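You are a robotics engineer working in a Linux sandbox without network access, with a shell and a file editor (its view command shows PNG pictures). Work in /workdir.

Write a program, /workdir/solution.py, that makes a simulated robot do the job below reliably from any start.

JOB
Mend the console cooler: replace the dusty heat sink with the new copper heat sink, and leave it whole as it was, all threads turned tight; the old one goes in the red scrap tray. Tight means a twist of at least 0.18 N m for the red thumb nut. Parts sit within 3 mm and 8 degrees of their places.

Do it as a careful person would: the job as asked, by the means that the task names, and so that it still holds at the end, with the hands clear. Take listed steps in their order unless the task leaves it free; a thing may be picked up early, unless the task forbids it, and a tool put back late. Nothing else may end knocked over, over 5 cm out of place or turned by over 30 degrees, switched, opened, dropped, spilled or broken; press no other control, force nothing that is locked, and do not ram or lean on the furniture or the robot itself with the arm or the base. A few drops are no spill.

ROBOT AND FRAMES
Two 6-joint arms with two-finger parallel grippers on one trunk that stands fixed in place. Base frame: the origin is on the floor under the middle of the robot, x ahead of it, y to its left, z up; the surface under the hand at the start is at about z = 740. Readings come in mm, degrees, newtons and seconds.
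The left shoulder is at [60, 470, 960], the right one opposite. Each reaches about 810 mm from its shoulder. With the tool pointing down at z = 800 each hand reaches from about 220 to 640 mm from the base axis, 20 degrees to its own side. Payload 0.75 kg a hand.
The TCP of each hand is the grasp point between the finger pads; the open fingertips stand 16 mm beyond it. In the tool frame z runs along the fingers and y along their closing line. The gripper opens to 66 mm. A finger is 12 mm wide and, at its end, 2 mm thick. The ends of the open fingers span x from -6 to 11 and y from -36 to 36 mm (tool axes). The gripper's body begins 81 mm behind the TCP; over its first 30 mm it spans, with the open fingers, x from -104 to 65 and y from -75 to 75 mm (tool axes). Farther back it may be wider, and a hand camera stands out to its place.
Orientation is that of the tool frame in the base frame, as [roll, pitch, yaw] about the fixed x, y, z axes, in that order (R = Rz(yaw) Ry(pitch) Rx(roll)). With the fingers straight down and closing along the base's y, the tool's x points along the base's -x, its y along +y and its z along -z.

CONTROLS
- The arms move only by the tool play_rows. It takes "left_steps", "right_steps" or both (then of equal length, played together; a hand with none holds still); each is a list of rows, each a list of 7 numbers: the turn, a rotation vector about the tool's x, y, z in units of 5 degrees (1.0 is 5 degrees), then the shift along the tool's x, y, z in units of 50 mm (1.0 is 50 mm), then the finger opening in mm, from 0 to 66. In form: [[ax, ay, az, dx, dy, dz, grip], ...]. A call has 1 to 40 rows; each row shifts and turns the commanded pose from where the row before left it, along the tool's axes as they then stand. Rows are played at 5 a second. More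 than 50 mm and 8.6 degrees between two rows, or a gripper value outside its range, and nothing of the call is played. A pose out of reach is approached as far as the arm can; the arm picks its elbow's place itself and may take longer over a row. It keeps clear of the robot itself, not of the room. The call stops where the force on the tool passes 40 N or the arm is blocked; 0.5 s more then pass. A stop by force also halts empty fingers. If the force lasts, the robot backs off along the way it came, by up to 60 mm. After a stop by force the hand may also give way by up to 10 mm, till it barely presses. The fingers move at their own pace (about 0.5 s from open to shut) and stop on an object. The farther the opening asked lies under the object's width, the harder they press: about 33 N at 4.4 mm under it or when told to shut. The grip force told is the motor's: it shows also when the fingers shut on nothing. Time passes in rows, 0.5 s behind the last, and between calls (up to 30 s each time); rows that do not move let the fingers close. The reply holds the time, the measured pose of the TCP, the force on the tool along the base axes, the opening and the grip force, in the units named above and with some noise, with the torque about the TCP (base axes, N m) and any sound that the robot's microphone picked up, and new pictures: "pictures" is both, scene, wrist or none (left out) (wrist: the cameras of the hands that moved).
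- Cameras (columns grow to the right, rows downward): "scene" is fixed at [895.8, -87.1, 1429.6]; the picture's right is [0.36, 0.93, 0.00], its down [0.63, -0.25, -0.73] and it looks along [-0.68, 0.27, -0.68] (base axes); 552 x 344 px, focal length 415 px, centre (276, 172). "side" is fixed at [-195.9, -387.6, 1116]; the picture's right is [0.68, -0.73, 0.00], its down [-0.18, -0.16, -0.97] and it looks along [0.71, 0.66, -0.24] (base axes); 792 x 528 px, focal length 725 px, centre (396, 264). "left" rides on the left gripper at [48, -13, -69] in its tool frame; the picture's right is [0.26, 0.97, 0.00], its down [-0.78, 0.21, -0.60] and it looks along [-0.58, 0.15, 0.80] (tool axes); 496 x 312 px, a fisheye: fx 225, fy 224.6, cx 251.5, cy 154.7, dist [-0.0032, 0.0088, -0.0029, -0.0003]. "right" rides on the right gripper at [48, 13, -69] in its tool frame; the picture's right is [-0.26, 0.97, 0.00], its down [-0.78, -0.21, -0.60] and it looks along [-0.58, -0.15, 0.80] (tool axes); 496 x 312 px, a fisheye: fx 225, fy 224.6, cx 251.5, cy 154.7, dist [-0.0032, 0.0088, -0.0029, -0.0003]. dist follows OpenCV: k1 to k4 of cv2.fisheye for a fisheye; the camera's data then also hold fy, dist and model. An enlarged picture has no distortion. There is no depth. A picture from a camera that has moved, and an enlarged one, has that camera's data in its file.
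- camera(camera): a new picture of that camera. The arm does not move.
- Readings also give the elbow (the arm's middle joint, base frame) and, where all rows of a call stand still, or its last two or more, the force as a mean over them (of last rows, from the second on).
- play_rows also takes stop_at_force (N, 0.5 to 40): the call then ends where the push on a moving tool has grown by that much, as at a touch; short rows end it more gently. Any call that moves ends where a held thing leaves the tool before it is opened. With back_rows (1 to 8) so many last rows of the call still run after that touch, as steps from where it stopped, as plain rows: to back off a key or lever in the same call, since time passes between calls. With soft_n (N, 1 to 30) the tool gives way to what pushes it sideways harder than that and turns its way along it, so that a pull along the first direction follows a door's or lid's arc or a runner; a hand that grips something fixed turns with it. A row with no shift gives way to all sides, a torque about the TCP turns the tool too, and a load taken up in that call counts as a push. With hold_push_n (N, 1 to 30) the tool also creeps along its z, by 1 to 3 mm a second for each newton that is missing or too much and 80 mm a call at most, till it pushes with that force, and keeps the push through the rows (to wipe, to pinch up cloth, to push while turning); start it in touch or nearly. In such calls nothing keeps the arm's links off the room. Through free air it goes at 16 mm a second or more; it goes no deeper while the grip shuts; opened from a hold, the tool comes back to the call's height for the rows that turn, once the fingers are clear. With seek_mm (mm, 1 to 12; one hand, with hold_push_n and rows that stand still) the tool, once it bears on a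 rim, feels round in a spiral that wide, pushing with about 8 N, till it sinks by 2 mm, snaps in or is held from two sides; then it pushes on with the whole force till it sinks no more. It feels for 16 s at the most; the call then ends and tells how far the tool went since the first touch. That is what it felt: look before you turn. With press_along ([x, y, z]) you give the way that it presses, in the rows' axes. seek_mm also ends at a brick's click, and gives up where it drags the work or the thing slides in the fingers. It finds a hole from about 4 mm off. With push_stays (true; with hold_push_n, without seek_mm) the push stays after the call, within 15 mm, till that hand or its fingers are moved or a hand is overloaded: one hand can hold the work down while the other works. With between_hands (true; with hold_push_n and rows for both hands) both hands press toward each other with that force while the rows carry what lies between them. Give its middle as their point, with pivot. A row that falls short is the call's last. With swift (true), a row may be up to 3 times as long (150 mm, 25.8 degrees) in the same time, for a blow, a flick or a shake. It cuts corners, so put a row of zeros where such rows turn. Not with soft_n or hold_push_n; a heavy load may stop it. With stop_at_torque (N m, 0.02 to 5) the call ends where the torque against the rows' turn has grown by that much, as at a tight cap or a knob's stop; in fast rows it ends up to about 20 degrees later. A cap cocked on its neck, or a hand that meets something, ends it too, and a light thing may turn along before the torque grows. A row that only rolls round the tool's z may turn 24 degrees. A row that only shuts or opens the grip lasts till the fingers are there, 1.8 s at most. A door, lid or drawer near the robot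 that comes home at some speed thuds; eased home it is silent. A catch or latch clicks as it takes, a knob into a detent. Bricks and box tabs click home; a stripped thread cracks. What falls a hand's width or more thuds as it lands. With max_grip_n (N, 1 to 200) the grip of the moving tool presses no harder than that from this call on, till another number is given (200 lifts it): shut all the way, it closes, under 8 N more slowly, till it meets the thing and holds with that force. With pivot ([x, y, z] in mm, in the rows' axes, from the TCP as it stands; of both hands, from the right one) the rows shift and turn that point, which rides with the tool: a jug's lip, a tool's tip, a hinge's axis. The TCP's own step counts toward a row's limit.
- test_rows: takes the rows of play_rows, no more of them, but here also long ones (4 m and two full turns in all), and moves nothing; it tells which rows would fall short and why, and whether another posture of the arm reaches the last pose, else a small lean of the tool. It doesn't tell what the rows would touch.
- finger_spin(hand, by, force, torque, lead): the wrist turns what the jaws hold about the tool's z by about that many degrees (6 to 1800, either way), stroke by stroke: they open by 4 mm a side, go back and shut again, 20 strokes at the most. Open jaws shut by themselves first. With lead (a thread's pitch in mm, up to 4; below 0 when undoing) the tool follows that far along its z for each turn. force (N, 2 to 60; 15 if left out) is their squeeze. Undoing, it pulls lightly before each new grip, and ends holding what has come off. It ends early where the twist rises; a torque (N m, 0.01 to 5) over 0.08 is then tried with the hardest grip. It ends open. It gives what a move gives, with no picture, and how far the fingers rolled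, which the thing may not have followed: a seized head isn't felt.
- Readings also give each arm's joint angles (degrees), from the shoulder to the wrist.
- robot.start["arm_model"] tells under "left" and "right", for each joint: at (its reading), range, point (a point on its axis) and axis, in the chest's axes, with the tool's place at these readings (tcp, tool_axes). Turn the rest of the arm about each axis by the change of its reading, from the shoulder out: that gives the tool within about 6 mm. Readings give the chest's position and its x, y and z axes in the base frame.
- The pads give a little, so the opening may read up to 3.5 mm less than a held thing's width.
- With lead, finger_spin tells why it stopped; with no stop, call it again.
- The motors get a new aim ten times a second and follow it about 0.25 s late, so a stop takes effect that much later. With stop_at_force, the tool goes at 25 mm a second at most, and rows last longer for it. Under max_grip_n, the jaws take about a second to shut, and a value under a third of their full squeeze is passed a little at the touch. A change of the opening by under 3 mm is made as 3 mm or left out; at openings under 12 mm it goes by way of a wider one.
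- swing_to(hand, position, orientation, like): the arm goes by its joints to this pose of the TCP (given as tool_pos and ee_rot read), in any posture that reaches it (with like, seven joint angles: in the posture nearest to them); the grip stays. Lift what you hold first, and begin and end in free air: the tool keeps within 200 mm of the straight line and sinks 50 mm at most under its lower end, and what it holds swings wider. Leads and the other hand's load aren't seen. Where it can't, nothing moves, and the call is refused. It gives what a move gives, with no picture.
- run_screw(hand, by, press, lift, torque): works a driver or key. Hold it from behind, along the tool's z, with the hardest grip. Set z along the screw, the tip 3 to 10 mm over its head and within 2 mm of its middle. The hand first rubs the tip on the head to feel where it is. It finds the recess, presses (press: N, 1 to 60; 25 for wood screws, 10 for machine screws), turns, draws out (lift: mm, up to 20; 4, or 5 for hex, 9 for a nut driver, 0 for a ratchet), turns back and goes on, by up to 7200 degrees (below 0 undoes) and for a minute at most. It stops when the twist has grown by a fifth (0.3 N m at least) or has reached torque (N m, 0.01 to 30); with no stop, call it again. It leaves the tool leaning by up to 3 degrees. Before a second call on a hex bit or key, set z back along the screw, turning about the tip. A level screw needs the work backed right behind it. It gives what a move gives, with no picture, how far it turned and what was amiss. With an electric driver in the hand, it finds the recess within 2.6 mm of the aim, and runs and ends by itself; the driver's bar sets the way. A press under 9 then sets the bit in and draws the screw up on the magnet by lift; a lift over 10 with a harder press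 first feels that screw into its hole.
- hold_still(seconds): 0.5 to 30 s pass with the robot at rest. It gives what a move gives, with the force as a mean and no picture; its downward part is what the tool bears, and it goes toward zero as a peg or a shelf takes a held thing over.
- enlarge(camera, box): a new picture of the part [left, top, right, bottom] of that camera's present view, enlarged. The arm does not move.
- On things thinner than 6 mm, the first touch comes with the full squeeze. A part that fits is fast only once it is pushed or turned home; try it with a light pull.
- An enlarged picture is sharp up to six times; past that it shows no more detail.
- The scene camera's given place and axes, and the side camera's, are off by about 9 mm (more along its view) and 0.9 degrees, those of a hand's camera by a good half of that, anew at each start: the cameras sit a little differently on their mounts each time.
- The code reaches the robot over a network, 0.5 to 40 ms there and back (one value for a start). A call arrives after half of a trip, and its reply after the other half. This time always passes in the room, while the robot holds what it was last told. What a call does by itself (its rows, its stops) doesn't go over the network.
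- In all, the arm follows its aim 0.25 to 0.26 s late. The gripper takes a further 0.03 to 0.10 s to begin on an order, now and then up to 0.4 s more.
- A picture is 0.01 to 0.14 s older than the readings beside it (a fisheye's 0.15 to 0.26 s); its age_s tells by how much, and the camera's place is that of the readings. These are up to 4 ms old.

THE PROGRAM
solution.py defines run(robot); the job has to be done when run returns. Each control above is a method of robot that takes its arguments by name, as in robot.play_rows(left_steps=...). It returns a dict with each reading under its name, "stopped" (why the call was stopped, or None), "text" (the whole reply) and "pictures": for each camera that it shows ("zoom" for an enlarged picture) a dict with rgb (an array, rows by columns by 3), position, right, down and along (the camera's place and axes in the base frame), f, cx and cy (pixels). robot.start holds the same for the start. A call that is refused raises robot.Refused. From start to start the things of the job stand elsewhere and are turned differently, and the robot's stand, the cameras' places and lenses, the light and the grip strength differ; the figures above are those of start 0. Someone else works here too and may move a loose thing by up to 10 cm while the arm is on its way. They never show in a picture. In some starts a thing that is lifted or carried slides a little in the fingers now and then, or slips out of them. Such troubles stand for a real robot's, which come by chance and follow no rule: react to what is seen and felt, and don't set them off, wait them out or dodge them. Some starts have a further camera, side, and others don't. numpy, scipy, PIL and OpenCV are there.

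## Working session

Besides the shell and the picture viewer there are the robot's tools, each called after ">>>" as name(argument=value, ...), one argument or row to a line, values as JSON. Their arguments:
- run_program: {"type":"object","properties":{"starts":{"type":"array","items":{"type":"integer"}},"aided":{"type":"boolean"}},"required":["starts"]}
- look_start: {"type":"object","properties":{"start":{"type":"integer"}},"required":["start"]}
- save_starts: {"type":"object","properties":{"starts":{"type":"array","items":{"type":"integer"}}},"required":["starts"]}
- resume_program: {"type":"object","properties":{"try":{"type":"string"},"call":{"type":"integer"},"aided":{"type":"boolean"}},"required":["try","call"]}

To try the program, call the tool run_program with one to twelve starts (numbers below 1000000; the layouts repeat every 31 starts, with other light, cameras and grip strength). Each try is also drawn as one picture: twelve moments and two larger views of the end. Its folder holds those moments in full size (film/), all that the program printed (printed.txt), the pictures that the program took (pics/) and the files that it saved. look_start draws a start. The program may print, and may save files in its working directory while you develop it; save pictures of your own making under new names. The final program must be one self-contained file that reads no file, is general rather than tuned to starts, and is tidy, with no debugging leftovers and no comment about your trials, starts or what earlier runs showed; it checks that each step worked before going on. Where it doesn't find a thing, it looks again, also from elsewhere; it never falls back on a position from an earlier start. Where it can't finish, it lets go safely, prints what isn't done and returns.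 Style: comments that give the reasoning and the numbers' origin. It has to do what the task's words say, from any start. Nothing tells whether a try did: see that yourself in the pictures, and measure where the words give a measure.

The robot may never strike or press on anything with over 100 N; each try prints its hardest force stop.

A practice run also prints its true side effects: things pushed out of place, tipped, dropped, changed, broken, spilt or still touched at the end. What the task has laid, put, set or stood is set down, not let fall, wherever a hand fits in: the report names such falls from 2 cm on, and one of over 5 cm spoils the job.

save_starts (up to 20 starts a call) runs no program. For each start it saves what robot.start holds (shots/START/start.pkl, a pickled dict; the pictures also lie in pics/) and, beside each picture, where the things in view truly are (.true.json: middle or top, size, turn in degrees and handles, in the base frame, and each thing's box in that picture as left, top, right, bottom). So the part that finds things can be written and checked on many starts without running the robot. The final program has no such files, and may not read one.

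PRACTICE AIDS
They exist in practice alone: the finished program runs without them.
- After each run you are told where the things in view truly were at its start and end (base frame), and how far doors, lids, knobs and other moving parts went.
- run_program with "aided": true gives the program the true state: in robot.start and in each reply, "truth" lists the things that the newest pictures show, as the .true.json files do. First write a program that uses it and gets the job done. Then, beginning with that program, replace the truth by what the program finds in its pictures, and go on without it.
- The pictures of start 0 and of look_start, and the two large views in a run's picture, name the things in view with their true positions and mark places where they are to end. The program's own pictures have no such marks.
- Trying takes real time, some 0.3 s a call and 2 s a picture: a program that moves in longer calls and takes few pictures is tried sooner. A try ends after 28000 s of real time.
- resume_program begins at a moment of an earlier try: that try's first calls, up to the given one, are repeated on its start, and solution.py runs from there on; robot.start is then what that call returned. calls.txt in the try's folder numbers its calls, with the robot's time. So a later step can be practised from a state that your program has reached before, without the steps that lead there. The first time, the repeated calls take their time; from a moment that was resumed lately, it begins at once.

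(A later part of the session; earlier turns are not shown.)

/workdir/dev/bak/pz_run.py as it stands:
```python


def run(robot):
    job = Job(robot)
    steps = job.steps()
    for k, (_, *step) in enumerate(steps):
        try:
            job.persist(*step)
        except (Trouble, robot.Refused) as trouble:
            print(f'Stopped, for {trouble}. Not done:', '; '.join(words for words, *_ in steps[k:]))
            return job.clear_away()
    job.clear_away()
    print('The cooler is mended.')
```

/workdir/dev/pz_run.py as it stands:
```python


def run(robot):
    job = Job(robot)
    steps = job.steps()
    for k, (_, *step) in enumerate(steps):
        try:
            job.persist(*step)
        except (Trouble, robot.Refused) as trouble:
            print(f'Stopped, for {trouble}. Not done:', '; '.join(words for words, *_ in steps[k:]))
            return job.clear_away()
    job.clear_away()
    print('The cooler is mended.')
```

>>> run_program(
  starts=[13,21,7,25,2,17],
  aided=true,
)

```text
start 13: the program ran to its end; ended at 1742 s after 1244 calls; force stops 1, the hardest at 40 N; side effects: console duct is still touched; console fan is still touched; picture: runs/043_start13/film.png
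truly, at the start (base frame, mm): open games console middle [364.0, 104.0, 801.0], turned -94.0 degrees; copper heat sink middle [377.0, -57.0, 768.0], turned 144.0 degrees; blue air collar middle [369.0, 103.0, 813.0], turned -94.0 degrees; processor fan middle [369.0, 103.0, 822.0], turned -94.0 degrees; clamp bar middle [369.0, 103.0, 834.0], turned -94.0 degrees; red thumb nut middle [372.0, 151.0, 846.0], turned -94.0 degrees; red thumb nut middle [366.0, 55.0, 846.0], turned -94.0 degrees; dusty heat sink middle [369.0, 103.0, 787.0], turned -94.0 degrees; scrap tray top [429.0, 297.0, 756.0], turned -92.0 degrees; beige job board middle [368.0, 53.0, 746.0], turned -92.0 degrees; red scrap tray middle [429.0, 297.0, 766.0], turned -92.0 degrees; console cooler leaflet middle [676.0, 102.0, 873.0], turned -99.0 degrees
truly, at the end (base frame, mm): open games console middle [329.0, 124.0, 801.0], turned -103.0 degrees; copper heat sink middle [334.0, 123.0, 787.0], turned 77.0 degrees; blue air collar middle [333.0, 124.0, 813.0], turned -103.0 degrees; processor fan middle [333.0, 124.0, 823.0], turned -102.0 degrees; clamp bar middle [372.0, 95.0, 772.0], turned 57.0 degrees; red thumb nut middle [312.0, 65.0, 775.0], turned -152.0 degrees; red thumb nut middle [475.0, 402.0, 747.0], turned 133.0 degrees; dusty heat sink middle [430.0, 297.0, 772.0], turned -31.0 degrees; scrap tray top [428.0, 298.0, 756.0], turned -91.0 degrees; beige job board middle [367.0, 55.0, 746.0], turned -91.0 degrees; red scrap tray middle [428.0, 298.0, 766.0], turned -91.0 degrees; console cooler leaflet middle [676.0, 102.0, 873.0], turned -99.0 degrees
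Trying again: the first thumb nut is not where it was
Trying again: the second thumb nut is not where it was
Trying again: the fingers slid off the second thumb nut
Trying again: the fingers slid off the second thumb nut
Trying again: the fingers slid off the second thumb nut
Trying again: the clamp bar is not where it was
Trying again: the console is not where it was
Trying again: the fan is not where it was
Trying again: the air collar is not where it was
Trying again: the dusty heat sink is not where it was
Trying again: the scrap tray is not where it was
Trying again: the copper heat sink is not where it was
Trying again: the copper heat sink is not where it was
Trying again: the air collar is not where it was
Trying again: the fan is not where it was
Trying again: the clamp bar is not where it was
Trying again: the console is not where it was
Trying again: the first thumb nut is not where it was
Trying again: the first thumb nut is not where it was
Trying again: the first thumb nut is still on its thread
Trying again: the hand does not get to its place
Trying again: the console is not where it was
Trying again: the left arm was stopped: None
Trying again: the left arm was stopped: stopped in row 6 (left hand): the force on the tool passed its limit at 40 N (the readings are from after the stop); the commanded pose is now the measured one
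Trying again: the left arm was stopped: None
Trying again: the console is not where it was
screw on the first thumb nut
 line 1799, in twist_up
    self.centre(self.spin_pose(arm, nut, -END_ROLL)[0], 0.9)
    ~~~~~~~~~~~^^^^^^^^^^^^^^^^^^^^^^^^^^^^^^^^^^^^^^^^^^^^^
  File "solution.py", line 1457, in centre
    raise Trouble('the hand does not get to its place')
<run_path>.Trouble: the hand does not get to its place

cpu 207.338315216

start 21: the program ran to its end; ended at 2161 s after 1631 calls; force stops 0; side effects: none; picture: runs/043_start21/film.png
truly, at the start (base frame, mm): open games console middle [368.0, 25.0, 801.0], turned -94.0 degrees; copper heat sink middle [356.0, -146.0, 768.0], turned 162.0 degrees; blue air collar middle [373.0, 25.0, 813.0], turned -94.0 degrees; processor fan middle [373.0, 25.0, 822.0], turned -94.0 degrees; clamp bar middle [373.0, 25.0, 834.0], turned -94.0 degrees; red thumb nut middle [376.0, 73.0, 846.0], turned -94.0 degrees; red thumb nut middle [369.0, -23.0, 846.0], turned -94.0 degrees; dusty heat sink middle [373.0, 25.0, 787.0], turned -94.0 degrees; scrap tray top [416.0, 243.0, 756.0], turned -91.0 degrees; beige job board middle [357.0, -1.0, 746.0], turned -91.0 degrees; red scrap tray middle [416.0, 243.0, 766.0], turned -91.0 degrees; console cooler leaflet middle [637.0, -20.0, 873.0], turned -97.0 degrees
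truly, at the end (base frame, mm): open games console middle [377.0, 29.0, 801.0], turned -89.0 degrees; copper heat sink middle [382.0, 29.0, 787.0], turned 91.0 degrees; blue air collar middle [382.0, 28.0, 813.0], turned -89.0 degrees; processor fan middle [382.0, 28.0, 822.0], turned -89.0 degrees; clamp bar middle [382.0, 29.0, 834.0], turned -89.0 degrees; red thumb nut middle [381.0, 77.0, 846.0], turned -106.0 degrees; red thumb nut middle [383.0, -19.0, 847.0], turned 10.0 degrees; dusty heat sink middle [418.0, 243.0, 772.0], turned -31.0 degrees; scrap tray top [417.0, 243.0, 756.0], turned -91.0 degrees; red scrap tray middle [417.0, 243.0, 766.0], turned -91.0 degrees
Trying again: the first thumb nut is not where it was
Trying again: the second thumb nut is not where it was
Trying again: the fingers slid off the second thumb nut
Trying again: the clamp bar is not where it was
Trying again: the console is not where it was
Trying again: the fan is not where it was
Trying again: the air collar is not where it was
Trying again: the dusty heat sink is not where it was
Trying again: the scrap tray is not where it was
Trying again: the copper heat sink is not where it was
Trying again: the air collar is not where it was
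Trying again: the fan is not where it was
Trying again: the clamp bar is not where it was
Trying again: the console is not where it was
Trying again: the first thumb nut is not where it was
Trying again: the second thumb nut is not where it was
done
cpu 113.334848853

start 7: the program ran to its end; ended at 2166 s after 1692 calls; force stops 0; side effects: none; picture: runs/043_start7/film.png
truly, at the start (base frame, mm): open games console middle [386.0, -127.0, 801.0], turned -125.0 degrees; copper heat sink middle [297.0, -288.0, 768.0], turned -96.0 degrees; blue air collar middle [390.0, -130.0, 813.0], turned -125.0 degrees; processor fan middle [390.0, -130.0, 822.0], turned -125.0 degrees; clamp bar middle [390.0, -130.0, 834.0], turned -125.0 degrees; red thumb nut middle [417.0, -91.0, 846.0], turned -125.0 degrees; red thumb nut middle [362.0, -169.0, 846.0], turned -125.0 degrees; dusty heat sink middle [390.0, -130.0, 787.0], turned -125.0 degrees; scrap tray top [558.0, -9.0, 756.0], turned -132.0 degrees; console cooler leaflet middle [597.0, -313.0, 873.0], turned -139.0 degrees; beige job board middle [352.0, -153.0, 746.0], turned -132.0 degrees; red scrap tray middle [558.0, -9.0, 766.0], turned -132.0 degrees
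truly, at the end (base frame, mm): open games console middle [384.0, -129.0, 801.0], turned -126.0 degrees; copper heat sink middle [388.0, -132.0, 787.0], turned -126.0 degrees; blue air collar middle [388.0, -132.0, 813.0], turned -126.0 degrees; processor fan middle [389.0, -131.0, 822.0], turned -126.0 degrees; clamp bar middle [389.0, -132.0, 834.0], turned -126.0 degrees; red thumb nut middle [417.0, -94.0, 846.0], turned 2.0 degrees; red thumb nut middle [360.0, -171.0, 846.0], turned 34.0 degrees; dusty heat sink middle [563.0, -1.0, 772.0], turned 61.0 degrees; scrap tray top [558.0, -9.0, 756.0], turned -132.0 degrees; console cooler leaflet middle [597.0, -313.0, 873.0], turned -139.0 degrees; beige job board middle [353.0, -153.0, 746.0], turned -132.0 degrees
Trying again: the first thumb nut is not where it was
Trying again: the second thumb nut is not where it was
Trying again: the clamp bar is not where it was
Trying again: the console is not where it was
Trying again: the fan is not where it was
Trying again: the air collar is not where it was
Trying again: the dusty heat sink is not where it was
Trying again: the scrap tray is not where it was
Trying again: the scrap tray is nowhere to be seen
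Trying again: the scrap tray is not where it was
Trying again: the scrap tray is nowhere to be seen
Trying again: the scrap tray is not where it was
Trying again: the dusty heat sink is not where it was
Trying again: the copper heat sink is not where it was
Trying again: the air collar is not where it was
Trying again: the fan is not where it was
Trying again: the clamp bar is not where it was
Trying again: the console is not where it was
Trying again: the first thumb nut is not where it was
Trying again: the second thumb nut is not where it was
done
cpu 180.673842443

start 25: the program ran to its end; ended at 1877 s after 1513 calls; force stops 0; side effects: none; picture: runs/043_start25/film.png
truly, at the start (base frame, mm): open games console middle [351.0, -133.0, 801.0], turned -138.0 degrees; copper heat sink middle [244.0, -445.0, 768.0], turned 140.0 degrees; blue air collar middle [355.0, -136.0, 813.0], turned -138.0 degrees; processor fan middle [355.0, -136.0, 822.0], turned -138.0 degrees; clamp bar middle [355.0, -136.0, 834.0], turned -138.0 degrees; red thumb nut middle [390.0, -104.0, 846.0], turned -138.0 degrees; red thumb nut middle [319.0, -169.0, 846.0], turned -138.0 degrees; dusty heat sink middle [355.0, -136.0, 787.0], turned -138.0 degrees; scrap tray top [540.0, -41.0, 756.0], turned -134.0 degrees; console cooler leaflet middle [569.0, -383.0, 873.0], turned -134.0 degrees; red scrap tray middle [540.0, -41.0, 766.0], turned -134.0 degrees; beige job board middle [331.0, -181.0, 746.0], turned -134.0 degrees
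truly, at the end (base frame, mm): open games console middle [350.0, -134.0, 801.0], turned -138.0 degrees; copper heat sink middle [354.0, -138.0, 787.0], turned 42.0 degrees; blue air collar middle [354.0, -138.0, 813.0], turned -138.0 degrees; processor fan middle [354.0, -139.0, 822.0], turned -138.0 degrees; clamp bar middle [353.0, -138.0, 834.0], turned -138.0 degrees; red thumb nut middle [318.0, -170.0, 846.0], turned -63.0 degrees; red thumb nut middle [389.0, -106.0, 846.0], turned 36.0 degrees; dusty heat sink middle [536.0, -45.0, 772.0], turned -134.0 degrees; scrap tray top [535.0, -46.0, 756.0], turned -134.0 degrees; console cooler leaflet middle [569.0, -383.0, 873.0], turned -134.0 degrees; beige job board middle [331.0, -181.0, 746.0], turned -134.0 degrees
Trying again: the first thumb nut is not where it was
Trying again: the second thumb nut is not where it was
Trying again: the clamp bar is not where it was
Trying again: the console is not where it was
Trying again: the fan is not where it was
Trying again: the air collar is not where it was
Trying again: the dusty heat sink is not where it was
Trying again: the scrap tray is not where it was
Trying again: the dusty heat sink is not where it was
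Trying again: the dusty heat sink is not where it was
Trying again: the copper heat sink is not where it was
Trying again: the air collar is not where it was
Trying again: the fan is not where it was
Trying again: the clamp bar is not where it was
Trying again: the console is not where it was
Trying again: the first thumb nut is not where it was
Trying again: the second thumb nut is not where it was
Trying again: the second thumb nut is not where it was
done
cpu 151.995266084

start 2: the program ran to its end; ended at 1994 s after 1456 calls; force stops 0; side effects: none; picture: runs/043_start2/film.png
truly, at the start (base frame, mm): open games console middle [355.0, -2.0, 801.0], turned -91.0 degrees; copper heat sink middle [398.0, -171.0, 768.0], turned 10.0 degrees; blue air collar middle [360.0, -2.0, 813.0], turned -91.0 degrees; processor fan middle [360.0, -2.0, 822.0], turned -91.0 degrees; clamp bar middle [360.0, -2.0, 834.0], turned -91.0 degrees; red thumb nut middle [361.0, 46.0, 846.0], turned -91.0 degrees; red thumb nut middle [358.0, -50.0, 846.0], turned -91.0 degrees; dusty heat sink middle [360.0, -2.0, 787.0], turned -91.0 degrees; scrap tray top [455.0, 241.0, 756.0], turned -96.0 degrees; beige job board middle [375.0, 3.0, 746.0], turned -96.0 degrees; red scrap tray middle [455.0, 241.0, 766.0], turned -96.0 degrees; console cooler leaflet middle [677.0, 8.0, 873.0], turned -93.0 degrees
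truly, at the end (base frame, mm): open games console middle [354.0, -7.0, 801.0], turned -90.0 degrees; copper heat sink middle [360.0, -7.0, 787.0], turned 90.0 degrees; blue air collar middle [359.0, -7.0, 813.0], turned -90.0 degrees; processor fan middle [360.0, -6.0, 822.0], turned -90.0 degrees; clamp bar middle [360.0, -7.0, 834.0], turned -90.0 degrees; red thumb nut middle [359.0, 41.0, 846.0], turned -25.0 degrees; red thumb nut middle [359.0, -55.0, 846.0], turned 55.0 degrees; dusty heat sink middle [457.0, 241.0, 772.0], turned -35.0 degrees; scrap tray top [455.0, 241.0, 756.0], turned -96.0 degrees; red scrap tray middle [455.0, 241.0, 766.0], turned -96.0 degrees
Trying again: the first thumb nut is not where it was
Trying again: the second thumb nut is not where it was
Trying again: the fingers slid off the second thumb nut
Trying again: the fingers slid off the second thumb nut
Trying again: the fingers slid off the second thumb nut
Trying again: the clamp bar is not where it was
Trying again: the fan is not where it was
Trying again: the air collar is not where it was
Trying again: the dusty heat sink is not where it was
Trying again: the scrap tray is not where it was
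Trying again: the copper heat sink is not where it was
Trying again: the copper heat sink is not where it was
Trying again: the air collar is not where it was
Trying again: the fan is not where it was
Trying again: the clamp bar is not where it was
Trying again: the console is not where it was
Trying again: the first thumb nut is not where it was
Trying again: the second thumb nut is not where it was
done
cpu 138.711370627

start 17: the program ran to its end; ended at 956 s after 699 calls; force stops 0; side effects: none; picture: runs/043_start17/film.png
truly, at the start (base frame, mm): open games console middle [361.0, -135.0, 801.0], turned -133.0 degrees; copper heat sink middle [258.0, -270.0, 768.0], turned -37.0 degrees; blue air collar middle [365.0, -138.0, 813.0], turned -133.0 degrees; processor fan middle [365.0, -138.0, 822.0], turned -133.0 degrees; clamp bar middle [365.0, -138.0, 834.0], turned -133.0 degrees; red thumb nut middle [397.0, -103.0, 846.0], turned -133.0 degrees; red thumb nut middle [332.0, -174.0, 846.0], turned -133.0 degrees; dusty heat sink middle [365.0, -138.0, 787.0], turned -133.0 degrees; scrap tray top [553.0, -36.0, 756.0], turned -135.0 degrees; beige job board middle [340.0, -169.0, 746.0], turned -135.0 degrees; console cooler leaflet middle [562.0, -399.0, 873.0], turned -152.0 degrees; red scrap tray middle [553.0, -36.0, 766.0], turned -135.0 degrees
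truly, at the end (base frame, mm): open games console middle [361.0, -135.0, 801.0], turned -133.0 degrees; copper heat sink middle [258.0, -270.0, 768.0], turned -37.0 degrees; blue air collar middle [506.0, -240.0, 750.0], turned -135.0 degrees; processor fan middle [282.0, -594.0, 747.0], turned 105.0 degrees; clamp bar middle [291.0, -331.0, 756.0], turned -135.0 degrees; red thumb nut middle [433.0, -301.0, 747.0], turned -85.0 degrees; red thumb nut middle [390.0, -337.0, 747.0], turned 100.0 degrees; dusty heat sink middle [309.0, -480.0, 756.0], turned 107.0 degrees; scrap tray top [553.0, -36.0, 756.0], turned -135.0 degrees; console cooler leaflet middle [562.0, -399.0, 873.0], turned -152.0 degrees; beige job board middle [340.0, -169.0, 746.0], turned -135.0 degrees
Trying again: the first thumb nut is not where it was
Trying again: the second thumb nut is not where it was
Trying again: the second thumb nut is not where it was
Trying again: the clamp bar is not where it was
Trying again: the console is not where it was
Trying again: the fan is not where it was
Trying again: the right arm was stopped: None
Trying again: the air collar is not where it was
Trying again: the dusty heat sink is not where it was
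Trying again: the scrap tray is not where it was
Trying again: the dusty heat sink is not where it was
Trying again: the dusty heat sink is not where it was
Trying again: the dusty heat sink is not where it was
Trying again: the dusty heat sink is not where it was
Trying again: the dusty heat sink is not where it was
Trying again: the dusty heat sink is not where it was
put the dusty heat sink in the tray
 plan',t.name,o[0].side,'lean %.0f'%(180-tilt_of(o[1])),o[2][:3,3].round(),'%.0f'%yaw_of(o[2]),o[3]); return o
  File "solution.py", line 1409, in plan
    raise Trouble(f'there is no place for the {thing.name}') if self.held else Lost(thing)
<run_path>.Lost: the dusty heat sink is not where it was

cpu 131.235315424
```

```bash
cd /workdir/dev; wc -l p*.py; cat mk.sh; ls /workdir/runs | tail -20
```

```text
   10 p0_head.py
   57 p1_pose.py
  106 p2_shape.py
  211 p3_models.py
  172 p4_fit.py
   69 p4b_find.py
   52 p5_kin.py
  188 p6_arm.py
  404 p7_eyes.py
  140 p8_plan.py
  456 p9_job.py
   17 plot.py
   13 pz_run.py
 1895 total
#!/bin/bash
# mk.sh files... : concatenates the solution's pieces and the extra files
cd /workdir/dev; cat $(LC_ALL=C ls p[0-9]*_*.py) pz_run.py "$@" > ../solution.py; python3 -m py_compile ../solution.py && wc -l ../solution.py
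041_start4
041_start49
042_start10074
042_start1018
042_start11089
042_start20
042_start2001
042_start3005
042_start4011
042_start5020
042_start6033
042_start7047
042_start8052
042_start9068
043_start13
043_start17
043_start2
043_start21
043_start25
043_start7
```

```bash
cd /workdir/dev; cat p9_job.py pz_run.py
```

```text
# ---------------------------------------------------------------------------
# The job
# ---------------------------------------------------------------------------

CARRY = BOARD + 122         # a carried part's foot passes over the nuts on their studs
GRIP = 20                   # N: firm for parts of a few hundred grams, and harmless to the fins
HARDEST = 200               # this limit leaves the grip its full force
END_ROLL = 166              # a stroke on a nut runs from one such roll to the other
PITCH = 1.0                 # of the studs' thread
SHARE = 50                  # degrees for one nut before the other's turn: 0.14 mm of the bar's tilt
TIGHT = 0.28                # N m: 0.18 are asked for, and the wrist's measure is off by up to 0.06


class Job(Planner):

    # --- feeling the way down ---

    def lower(self, T, heights, behind=4):
        """Goes down through the heights over the pose. Where it bears, it tells how high it is.

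        Each stage starts from the measured pose, which keeps the hand on its line. Bearing on
        something, the hand stays behind its aim and the force grows by about 3 N a millimetre.
        """
        arm = self.arm
        for height in heights:
            step = np.clip(norm(raised(T, height)[:3, 3] - arm.tool[:3, 3]) / 2, 1.5, 4)
            done = arm.move(raised(T, height), step=step, free=False)
            self.check_held()
            over = arm.tool[2, 3] - T[2, 3]
            if not done or over - height + (arm.push - 3) / 3 > behind:
                arm.play([arm.slack()])
                return over
        return None

    def centre(self, T, within):
        """Brings the hand to the pose and leaves it slack there. The joints stick and jump, which
        leaves any move 1 or 2 mm off by chance; so it is repeated, asking a little less each time."""
        def is_there(ease):
            off = (inv(T) @ self.arm.tool)[:3, 3]
            return norm(off[:2]) < within + ease and abs(off[2]) < 1.5 + ease

        for ease in np.arange(0, 2, 0.1):
            if is_there(ease) and self.arm.play([self.arm.slack()]) and is_there(ease + 0.5):
                return
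            self.go(T, step=4)
        raise Trouble('the hand does not get to its place')

    def check_held(self):
        """Raises Lost if the fingers no longer hold the part."""
        thing = self.held
        if thing and abs(self.arm.opening + 0.7 - thing.size[1]) > 2.5:
            thing.T, self.held = self.arm.tool @ self.in_hand, None
            raise Lost(thing)

    def go(self, *poses, **options):
        try:
            super().go(*poses, **options)
        finally:
            self.check_held()

    def look_in_hand(self):
        """A picture past the held part, or None if that does not show."""
        view = self.arm.picture((100, 0, 400, 300))
        self.check_held()
        return view if self.see_held(view) else None

    # --- picking up and putting down ---

    def take(self, thing, grasp):
        arm = self.arm
        arm.grip = OPEN
        self.travel(thing.T @ shift(z=50) @ grasp, CARRY + 19)
        for height, spread in ((50, 6.0), (18, 2.0)):
            if height < 50:
                arm.grip = opening_for(thing)
                self.go(thing.T @ shift(z=height) @ grasp, step=10)
            if not thing.seated:
                self.see(thing, spread)
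            elif height < 50:
                self.look_at_console()
            if not self.can_hold(arm, thing, thing.T, grasp, -2, 0):
                raise Trouble(f'the {thing.name} cannot be gripped as planned')
        for height in (10, 5):
            self.go(thing.T @ shift(z=height) @ grasp, step=4)
        if self.lower(thing.T @ grasp, (2, 0)) is not None:
            raise Lost(thing)
        self.centre(thing.T @ grasp, 1.5)
        arm.play([arm.slack(), 0, 0], max_grip_n=GRIP)
        self.held, self.in_hand = thing, inv(grasp)
        self.check_held()
        seated, thing.seated, thing.askew = self.in_console(thing.T), False, False
        start = arm.tool
        for height in (3, 7, 11):
            self.go(raised(start, height), step=2, free=False)
            # Friction alone reads 7 N at most; a console that hangs on a nut, 10 N and more.
            if seated and thing in self.nuts and arm.push < -9 and arm.tool[2, 3] < start[2, 3] + height - 4:
                self.go(start, step=2, free=False)
                self.release()
                thing.seated = True
                raise Trouble(f'the {thing.name} is still on its thread')
        for height in np.arange(22, seated * thing.entry + 30, 15):
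            self.go(raised(start, height), step=4, free=False)

    def carry(self, place, height):
        T = raised(place @ inv(self.in_hand), height)
        self.travel(T, CARRY + T[2, 3] - height - place[2, 3])

    def release(self):
        arm, thing = self.arm, self.held
        thing.T, self.held = arm.tool @ self.in_hand, None
        arm.play([opening_for(thing)])
        self.go(raised(arm.tool, 25), step=6)

    def lay(self, thing, place):
        """Sets the held thing down on the ground or in the tray. The last 45 mm are felt, since
        something as tall as a heat sink may have been put there."""
        in_tray = inv(self.tray.T) @ place
        self.carry(place, 60)
        self.look_in_hand()         # if it does not show, it is set down as it was last seen
        if norm(in_tray[:2, 3]) < 40:
            self.see(self.tray, 6.0)
            place = self.tray.T @ in_tray
        T = next((place @ grasp for arm, grasp in self.held_grasps()
                  if self.can_hold(arm, thing, place, grasp, -2, 0)), None)
        if T is None:
            raise Trouble(f'the {thing.name} cannot be set down as planned')
        self.go(raised(T, 45), step=8)
        # At full reach, friction alone holds the hand back by up to 6 mm in such long stages.
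        over = self.lower(T, range(37, 4, -8), 8) or self.lower(T, range(2, -11, -3))
        if over is None or over > 6:
            self.strike_off(thing, place)
            raise Trouble(f'the {thing.name} did not land where the ground should be')
        self.release()

    def seat(self, thing, place):
        """Puts the held part into the console, and tells whether it went in.

        Part and console are measured in one picture, so most errors of the hand cancel. Chamfers
        and pointed pins take up 1.5 mm. If the part still bears on a rim, it is lifted and tried
        again, later a little to each side.
        """
        in_console, rest = inv(self.console.T) @ place, THREAD * (thing in self.nuts)
        self.carry(place, thing.entry + 14)
        for aside in ((0, 0), (0, 0), (1.2, 0), (-1.2, 0), (0, 1.2), (0, -1.2)):
            view = self.look_in_hand()
            if view is None:
                break
            self.see_console(view)
            place = self.console.T @ shift(*aside) @ in_console
            T = place @ inv(self.in_hand)
            if not self.can_hold(self.arm, thing, place, inv(self.in_hand), -2, 0):
                break
            for height in (9, 6, 4, 3.5, 3, 3, 3):
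                self.go(raised(T, thing.entry + height), step=3)
                miss = apply(self.arm.tool @ self.in_hand, thing.marks) - apply(place, thing.marks)
                if height <= 4 and np.abs(miss[:, :2]).max() < 0.6:
                    break
            entering = thing.entry + np.arange(1, -8, -2)
            over = self.lower(T, [*entering[entering > rest + 4], *np.arange(entering[-1] - 6, rest + 4, -6),
                                  *(rest + np.arange(3, -8, -2))])
            if over is not None and abs(over - rest) < 2.5:
                self.release()
                return True
            self.go(raised(T, thing.entry + 12), step=4, free=False)
        return False

    def note_seat(self, thing):
        """Notes whether the part, as last seen, is in its seat, which then tells its pose better.

        One that has missed lies higher by its entry, at one of its marks at least. A nut may
        stand anywhere on its thread.
        """
        seat = self.console.T @ thing.seat
        turned = yaw_of(inv(seat) @ thing.T)
        seat = seat @ rot_z(turned - wrap(turned, thing.period))
        if thing in self.nuts:
            seat = raised(seat, np.clip(self.rise_of(thing), 0, THREAD))
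        miss = apply(thing.T, thing.marks) - apply(seat, thing.marks)
        thing.seated = (np.linalg.norm(miss[:, :2], axis=1).max() < 3 and miss[:, 2].min() > -5
                        and miss[:, 2].max() < np.clip(thing.entry / 4, 2.2, 5))
        thing.askew = not thing.seated
        if thing.seated:
            thing.T = seat
        return thing.seated

    def shows_in_seat(self, thing, rise=0.0):
        """Looks at the console, and tells whether the part sits in it, about rise over its seat."""
        view = self.look_at_console()
        seat = raised(self.console.T @ thing.seat, rise)
        turned = yaw_of(inv(seat) @ thing.T)
        fit = self.fit(view, thing, [seat @ rot_z(turned - wrap(turned, thing.period))],
                       thing.sigma(2, 2, 2))
        if fit.share > thing.least:
            thing.T = fit.T
            return self.note_seat(thing)
        return False

    def move_once(self, thing, goals):
        """One pick and place towards one of the poses that goals() lists, or else to a free spot.
        Tells whether the thing has arrived."""
        arm, grasp, place, last = self.plan(thing, goals and goals())
        if arm is not self.arm:
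            self.use(arm)       # its calibration shifts what is noted, so the plan is made anew
            return False
        if not self.held:
            self.take(thing, grasp)
        if not self.in_console(place):
            self.lay(thing, place)
            return last and (goals is None or self.check_in_tray(thing))
        place = min(goals(), key=lambda goal: norm(six(inv(place) @ goal)))
        if not self.seat(thing, place):
            self.lay(thing, self.plan(thing, None)[2])      # a new grasp may suit better
        elif not self.shows_in_seat(thing, THREAD * (thing in self.nuts)):
            raise Lost(thing)
        return thing.seated

    def fit_part(self, part):
        return part.seated or self.move_once(part, lambda: self.seats(part))

    def check_in_tray(self, thing, spread=2.5):
        self.see(self.tray, spread)
        self.see(thing, spread)
        off = (inv(self.tray.T) @ thing.T)[:3, 3]
        return np.abs(off[:2]).max() < 30 and off[2] < 10 and tilt_of(thing.T) < 8

    # --- when something goes wrong ---

    def persist(self, attempt, *details):
        """Repeats the attempt till it tells that it has worked, and recovers from its troubles."""
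        trouble = None
        for _ in range(10):
            try:
                if trouble:
                    print('Trying again:', trouble)
                    self.recover(trouble)
                trouble = None
                if attempt(*details):
                    return
            except Trouble as new:
                trouble = new
        raise trouble or Trouble('ten attempts did not do it')

    def back_off(self):
        """Draws the hand up, clear of everything. Fingers that hold no part let go first."""
        arm = self.arm
        if not self.held and arm.grip == 0:
            arm.play([min(arm.opening + 12, OPEN)])
        if arm.tool[2, 3] < CARRY + 19:
            self.go(raised(arm.tool, 25), step=4, free=False)
            self.go(raised(arm.tool, max(CARRY + 19 - arm.tool[2, 3], 0)), step=10)

    def recover(self, trouble):
        self.back_off()
        if not isinstance(trouble, Lost):
            return
        thing = trouble.thing
        if not self.held:
            self.arm.grip = OPEN
        if thing.seat is None:
            return self.find(thing)
        if self.in_console(thing.T):
            self.look_down_on(self.console.T[:3, 3], BOARD + 190)
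            if self.shows_in_seat(thing, np.clip(self.rise_of(thing), 0, THREAD) * (thing in self.nuts)):
                return
        thing.seated, thing.askew = False, True
        self.find(thing)
        self.note_seat(thing)

    def clear_away(self):
        """Sets down what is held, if that can be done, and clears the hands away."""
        for last in (self.back_off, lambda: self.held and self.persist(self.move_once, self.held, None),
                     lambda: self.go_home(self.arm)):
            try:
                last()
            except (Trouble, self.robot.Refused) as trouble:
                print('While letting go:', trouble)

    # --- the thumb nuts ---

    def spin_pose(self, arm, nut, roll):
        """The grasp for turning a nut. At the end of its reach the hand leans a little; the round
        nut then rolls between the pads as in a universal joint. The open fingertips, 20 mm off the
        axis, dip by 0.35 mm a degree, so the hand stays that much higher over the bar."""
        head = apply(nut.T, (0, 0, 9))
        for lean in range(13):
            T = leaned(nut.T @ grasp_of(nut, 0, 0) @ shift(0.5), head, SHOULDER[arm.side], lean)
            T = raised(T, 0.35 * lean)
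            if all(arm.reaches(raised(arm.rolled(T, 0), height), 2) for height in (0, 25)):
                return arm.rolled(T, roll), lean
        return None, np.inf

    def rise_of(self, nut):
        """How far the nut is taken to stand over its seat."""
        return (inv(self.console.T @ nut.seat) @ nut.T)[2, 3]

    def see_nut(self, nut, turned):
        """Notes the nut's rise after a turn. The count of the turns tells it better than a picture,
        which is off by up to 1.5 mm; but the picture shows a nut that has stayed far behind."""
        rise = self.rise_of(nut) - turned / 360 * PITCH
        view = self.look_at_console()
        seat = self.console.T @ nut.seat
        fit = self.fit(view, nut, [raised(seat, min(rise, THREAD))], (1, 1, 2, 0.3, 0.3, 1))
        if fit.share < nut.least:
            raise Lost(nut)
        seen = (inv(seat) @ fit.T)[2, 3] + 0.45     # against the shaded side, it fits that much low
        behind = max(np.sign(turned) * (seen - min(rise, THREAD)) - 1.5, 0)
        nut.T = raised(seat, min(rise + 0.6 * np.sign(turned) * behind, THREAD))
        return seen

    def come_to(self, nut, roll):
        def strain(arm):
            """Leaning counts most; in the last 30 mm of its reach an arm also moves coarsely."""
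            T, lean = self.spin_pose(arm, nut, 0)
            return 2 + lean if lean else max(norm(wrist_of(arm.side, T)) + 30 - arm.reach, 0) / 15

        self.use(min(self.arms, key=lambda arm: strain(arm) + 0.5 * (arm is not self.arm)))
        T, _ = self.spin_pose(self.arm, nut, roll)
        if T is None:
            raise Trouble(f'the {nut.name} is out of reach')
        self.arm.grip = opening_for(nut)
        self.travel(raised(T, 25), CARRY + 19)
        self.look_at_console()
        for height in (14, 7, 3):
            self.go(raised(self.spin_pose(self.arm, nut, roll)[0], height), step=4)

    def grip_nut(self, nut, force):
        self.arm.play([self.arm.slack(), 0, 0], max_grip_n=force)
        if abs(self.arm.opening + 0.7 - nut.size[1]) > 2.5:
            raise Trouble(f'the fingers missed the {nut.name}')

    def stroke(self, nut, by, force):
        """One turn of the wrist on the nut; by > 0 does it up. The hand is centred anew each time,
        since a nut that is held off the axis creeps out of the pads."""
        arm, start = self.arm, -np.sign(by) * END_ROLL
        self.centre(self.spin_pose(arm, nut, start)[0], 0.9)
        self.grip_nut(nut, force)
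        done = arm.play(arm.rolls(start, start + by))
        turned = arm.read_q[5] - start
        if not done:        # the nut is noted as low as it may be, for it may have become tight
            nut.T = raised(nut.T, -min(max(turned, by) / 360 * PITCH, self.rise_of(nut)))
            raise Trouble(f'the fingers slid off the {nut.name}')
        arm.play([opening_for(nut) - 5, *arm.rolls(arm.read_q[5], start)])
        self.see_nut(nut, turned)

    def undo(self, nut):
        """Turns the nut till it rests on the stud's tip. Only breaking it loose takes force."""
        self.come_to(nut, END_ROLL)
        for _ in range(12):
            rise = self.rise_of(nut)
            self.stroke(nut, -2 * END_ROLL, HARDEST if rise < 0.5 else 12)
            if rise > THREAD - 0.7:         # that stroke ended well past the thread's end
                return self.go(raised(self.arm.tool, 20), step=6)
        raise Trouble(f'the {nut.name} does not come off')

    def remove_nut(self, nut):
        if nut.seated:
            self.undo(nut)
        return self.move_once(nut, None)

    def run_down(self, nut):
        """Turns the nut down till it just clears the bar. The bar rocks on the fan like a see-saw,
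        so neither nut may press on it before the other is there too. The last half turn is felt,
        since a fast stroke on a tight nut would drag the console."""
        self.come_to(nut, -END_ROLL)
        for _ in range(12):
            left = 360 * self.rise_of(nut) / PITCH
            if left < 220:
                self.twist_up(nut, left, TIGHT / 2)
                return True
            self.stroke(nut, min(left - 180, 2 * END_ROLL), 12)
        nut.seated = False      # it has not caught, so it is lifted and put on anew
        raise Trouble(f'the {nut.name} does not go down its thread')

    def replace_nut(self, nut):
        if not nut.seated:
            if not self.fit_part(nut):
                return False
            nut.T = raised(self.console.T @ nut.seat, THREAD)
        return self.run_down(nut)

    def twist_up(self, nut, by, enough):
        """Does the nut up in steps, by so many degrees at most; tells whether it took enough twist.

        On the nut's corners the pads slip at 0.2 N m; on the next flats they hold 0.4. A hand that
        slips for long rolls off the nut sideways, so it lets go when it has strayed 2.5 mm.
        """
        arm = self.arm
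        self.centre(self.spin_pose(arm, nut, -END_ROLL)[0], 0.9)
        friction = 0.0
        for _ in range(3):
            arm.play([arm.aim @ rot_z(3), arm.grip])
            friction += arm.twist / 3
        self.grip_nut(nut, HARDEST)
        start, roll, twist = arm.tool, arm.read_q[5], 0.0
        while (twist < enough and arm.read_q[5] - roll < by and arm.opening > nut.size[1] - 2.5
               and abs((inv(arm.tool) @ start)[0, 3]) < 2.5):
            # The twist grows by 0.01 N m a degree, on a tight nut by 0.03, so it ends little too high.
            loose = twist < 0.08 and arm.read_q[5] - roll > 3
            if not arm.play([arm.aim @ rot_z(12 if loose else 5), 0, 0]):
                raise Trouble(f'the fingers slid off the {nut.name}')
            twist = arm.twist - friction
        arm.play([opening_for(nut) - 5])
        nut.T = self.console.T @ nut.seat
        if abs(self.see_nut(nut, 0)) > 2:
            raise Trouble(f'the {nut.name} is stuck above the bar')
        self.go(raised(arm.tool, 20), step=6)
        return twist >= enough

    def tighten(self):
        """The nuts in turn, so that the bar stays level, till both have been found tight and the
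        first of them again after that."""
        tight = 0
        for nut in 10 * self.nuts[::-1]:
            self.come_to(nut, -END_ROLL)
            tight = tight + 1 if self.twist_up(nut, SHARE, TIGHT) else 0
            if tight == 3:
                return True
        raise Trouble('the thumb nuts do not get tight')

    # --- the whole job ---

    def keep_spots(self):
        """The largest parts choose first, lest the small ones break up the room."""
        for part in (self.collar, self.dusty, self.bar, self.fan, *self.nuts):
            spots = self.free_spots(part)
            part.spot = next(self.parking(self.arm, part, grasp_of(part, 0, 0), spots), None)

    def look_round(self):
        self.survey()
        self.keep_spots()
        return True

    def scrap(self):
        return self.move_once(self.dusty, self.tray_places)

    def check_scrap(self):
        """Someone may have moved the tray or the old sink meanwhile."""
        if not self.held:
            self.look_down_on(self.tray.T[:3, 3])
            if self.check_in_tray(self.dusty, 6.0):
                return True
        return self.scrap()

    def steps(self):
        """(words, method, its arguments) of each step. The leaflet gives the order of the parts."""
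        covers = (self.bar, self.fan, self.collar)
        return [('look the workplace over', self.look_round),
                *((f'take off the {nut.name}', self.remove_nut, nut) for nut in self.nuts),
                *((f'take off the {part.name}', self.move_once, part, None) for part in covers),
                ('put the dusty heat sink in the tray', self.scrap),
                *((f'fit the {part.name}', self.fit_part, part) for part in (self.copper, *covers[::-1])),
                *((f'screw on the {nut.name}', self.replace_nut, nut) for nut in self.nuts),
                ('tighten the thumb nuts', self.tighten),
                ('check the scrap tray', self.check_scrap)]


def run(robot):
    job = Job(robot)
    steps = job.steps()
    for k, (_, *step) in enumerate(steps):
        try:
            job.persist(*step)
        except (Trouble, robot.Refused) as trouble:
            print(f'Stopped, for {trouble}. Not done:', '; '.join(words for words, *_ in steps[k:]))
            return job.clear_away()
    job.clear_away()
    print('The cooler is mended.')
```

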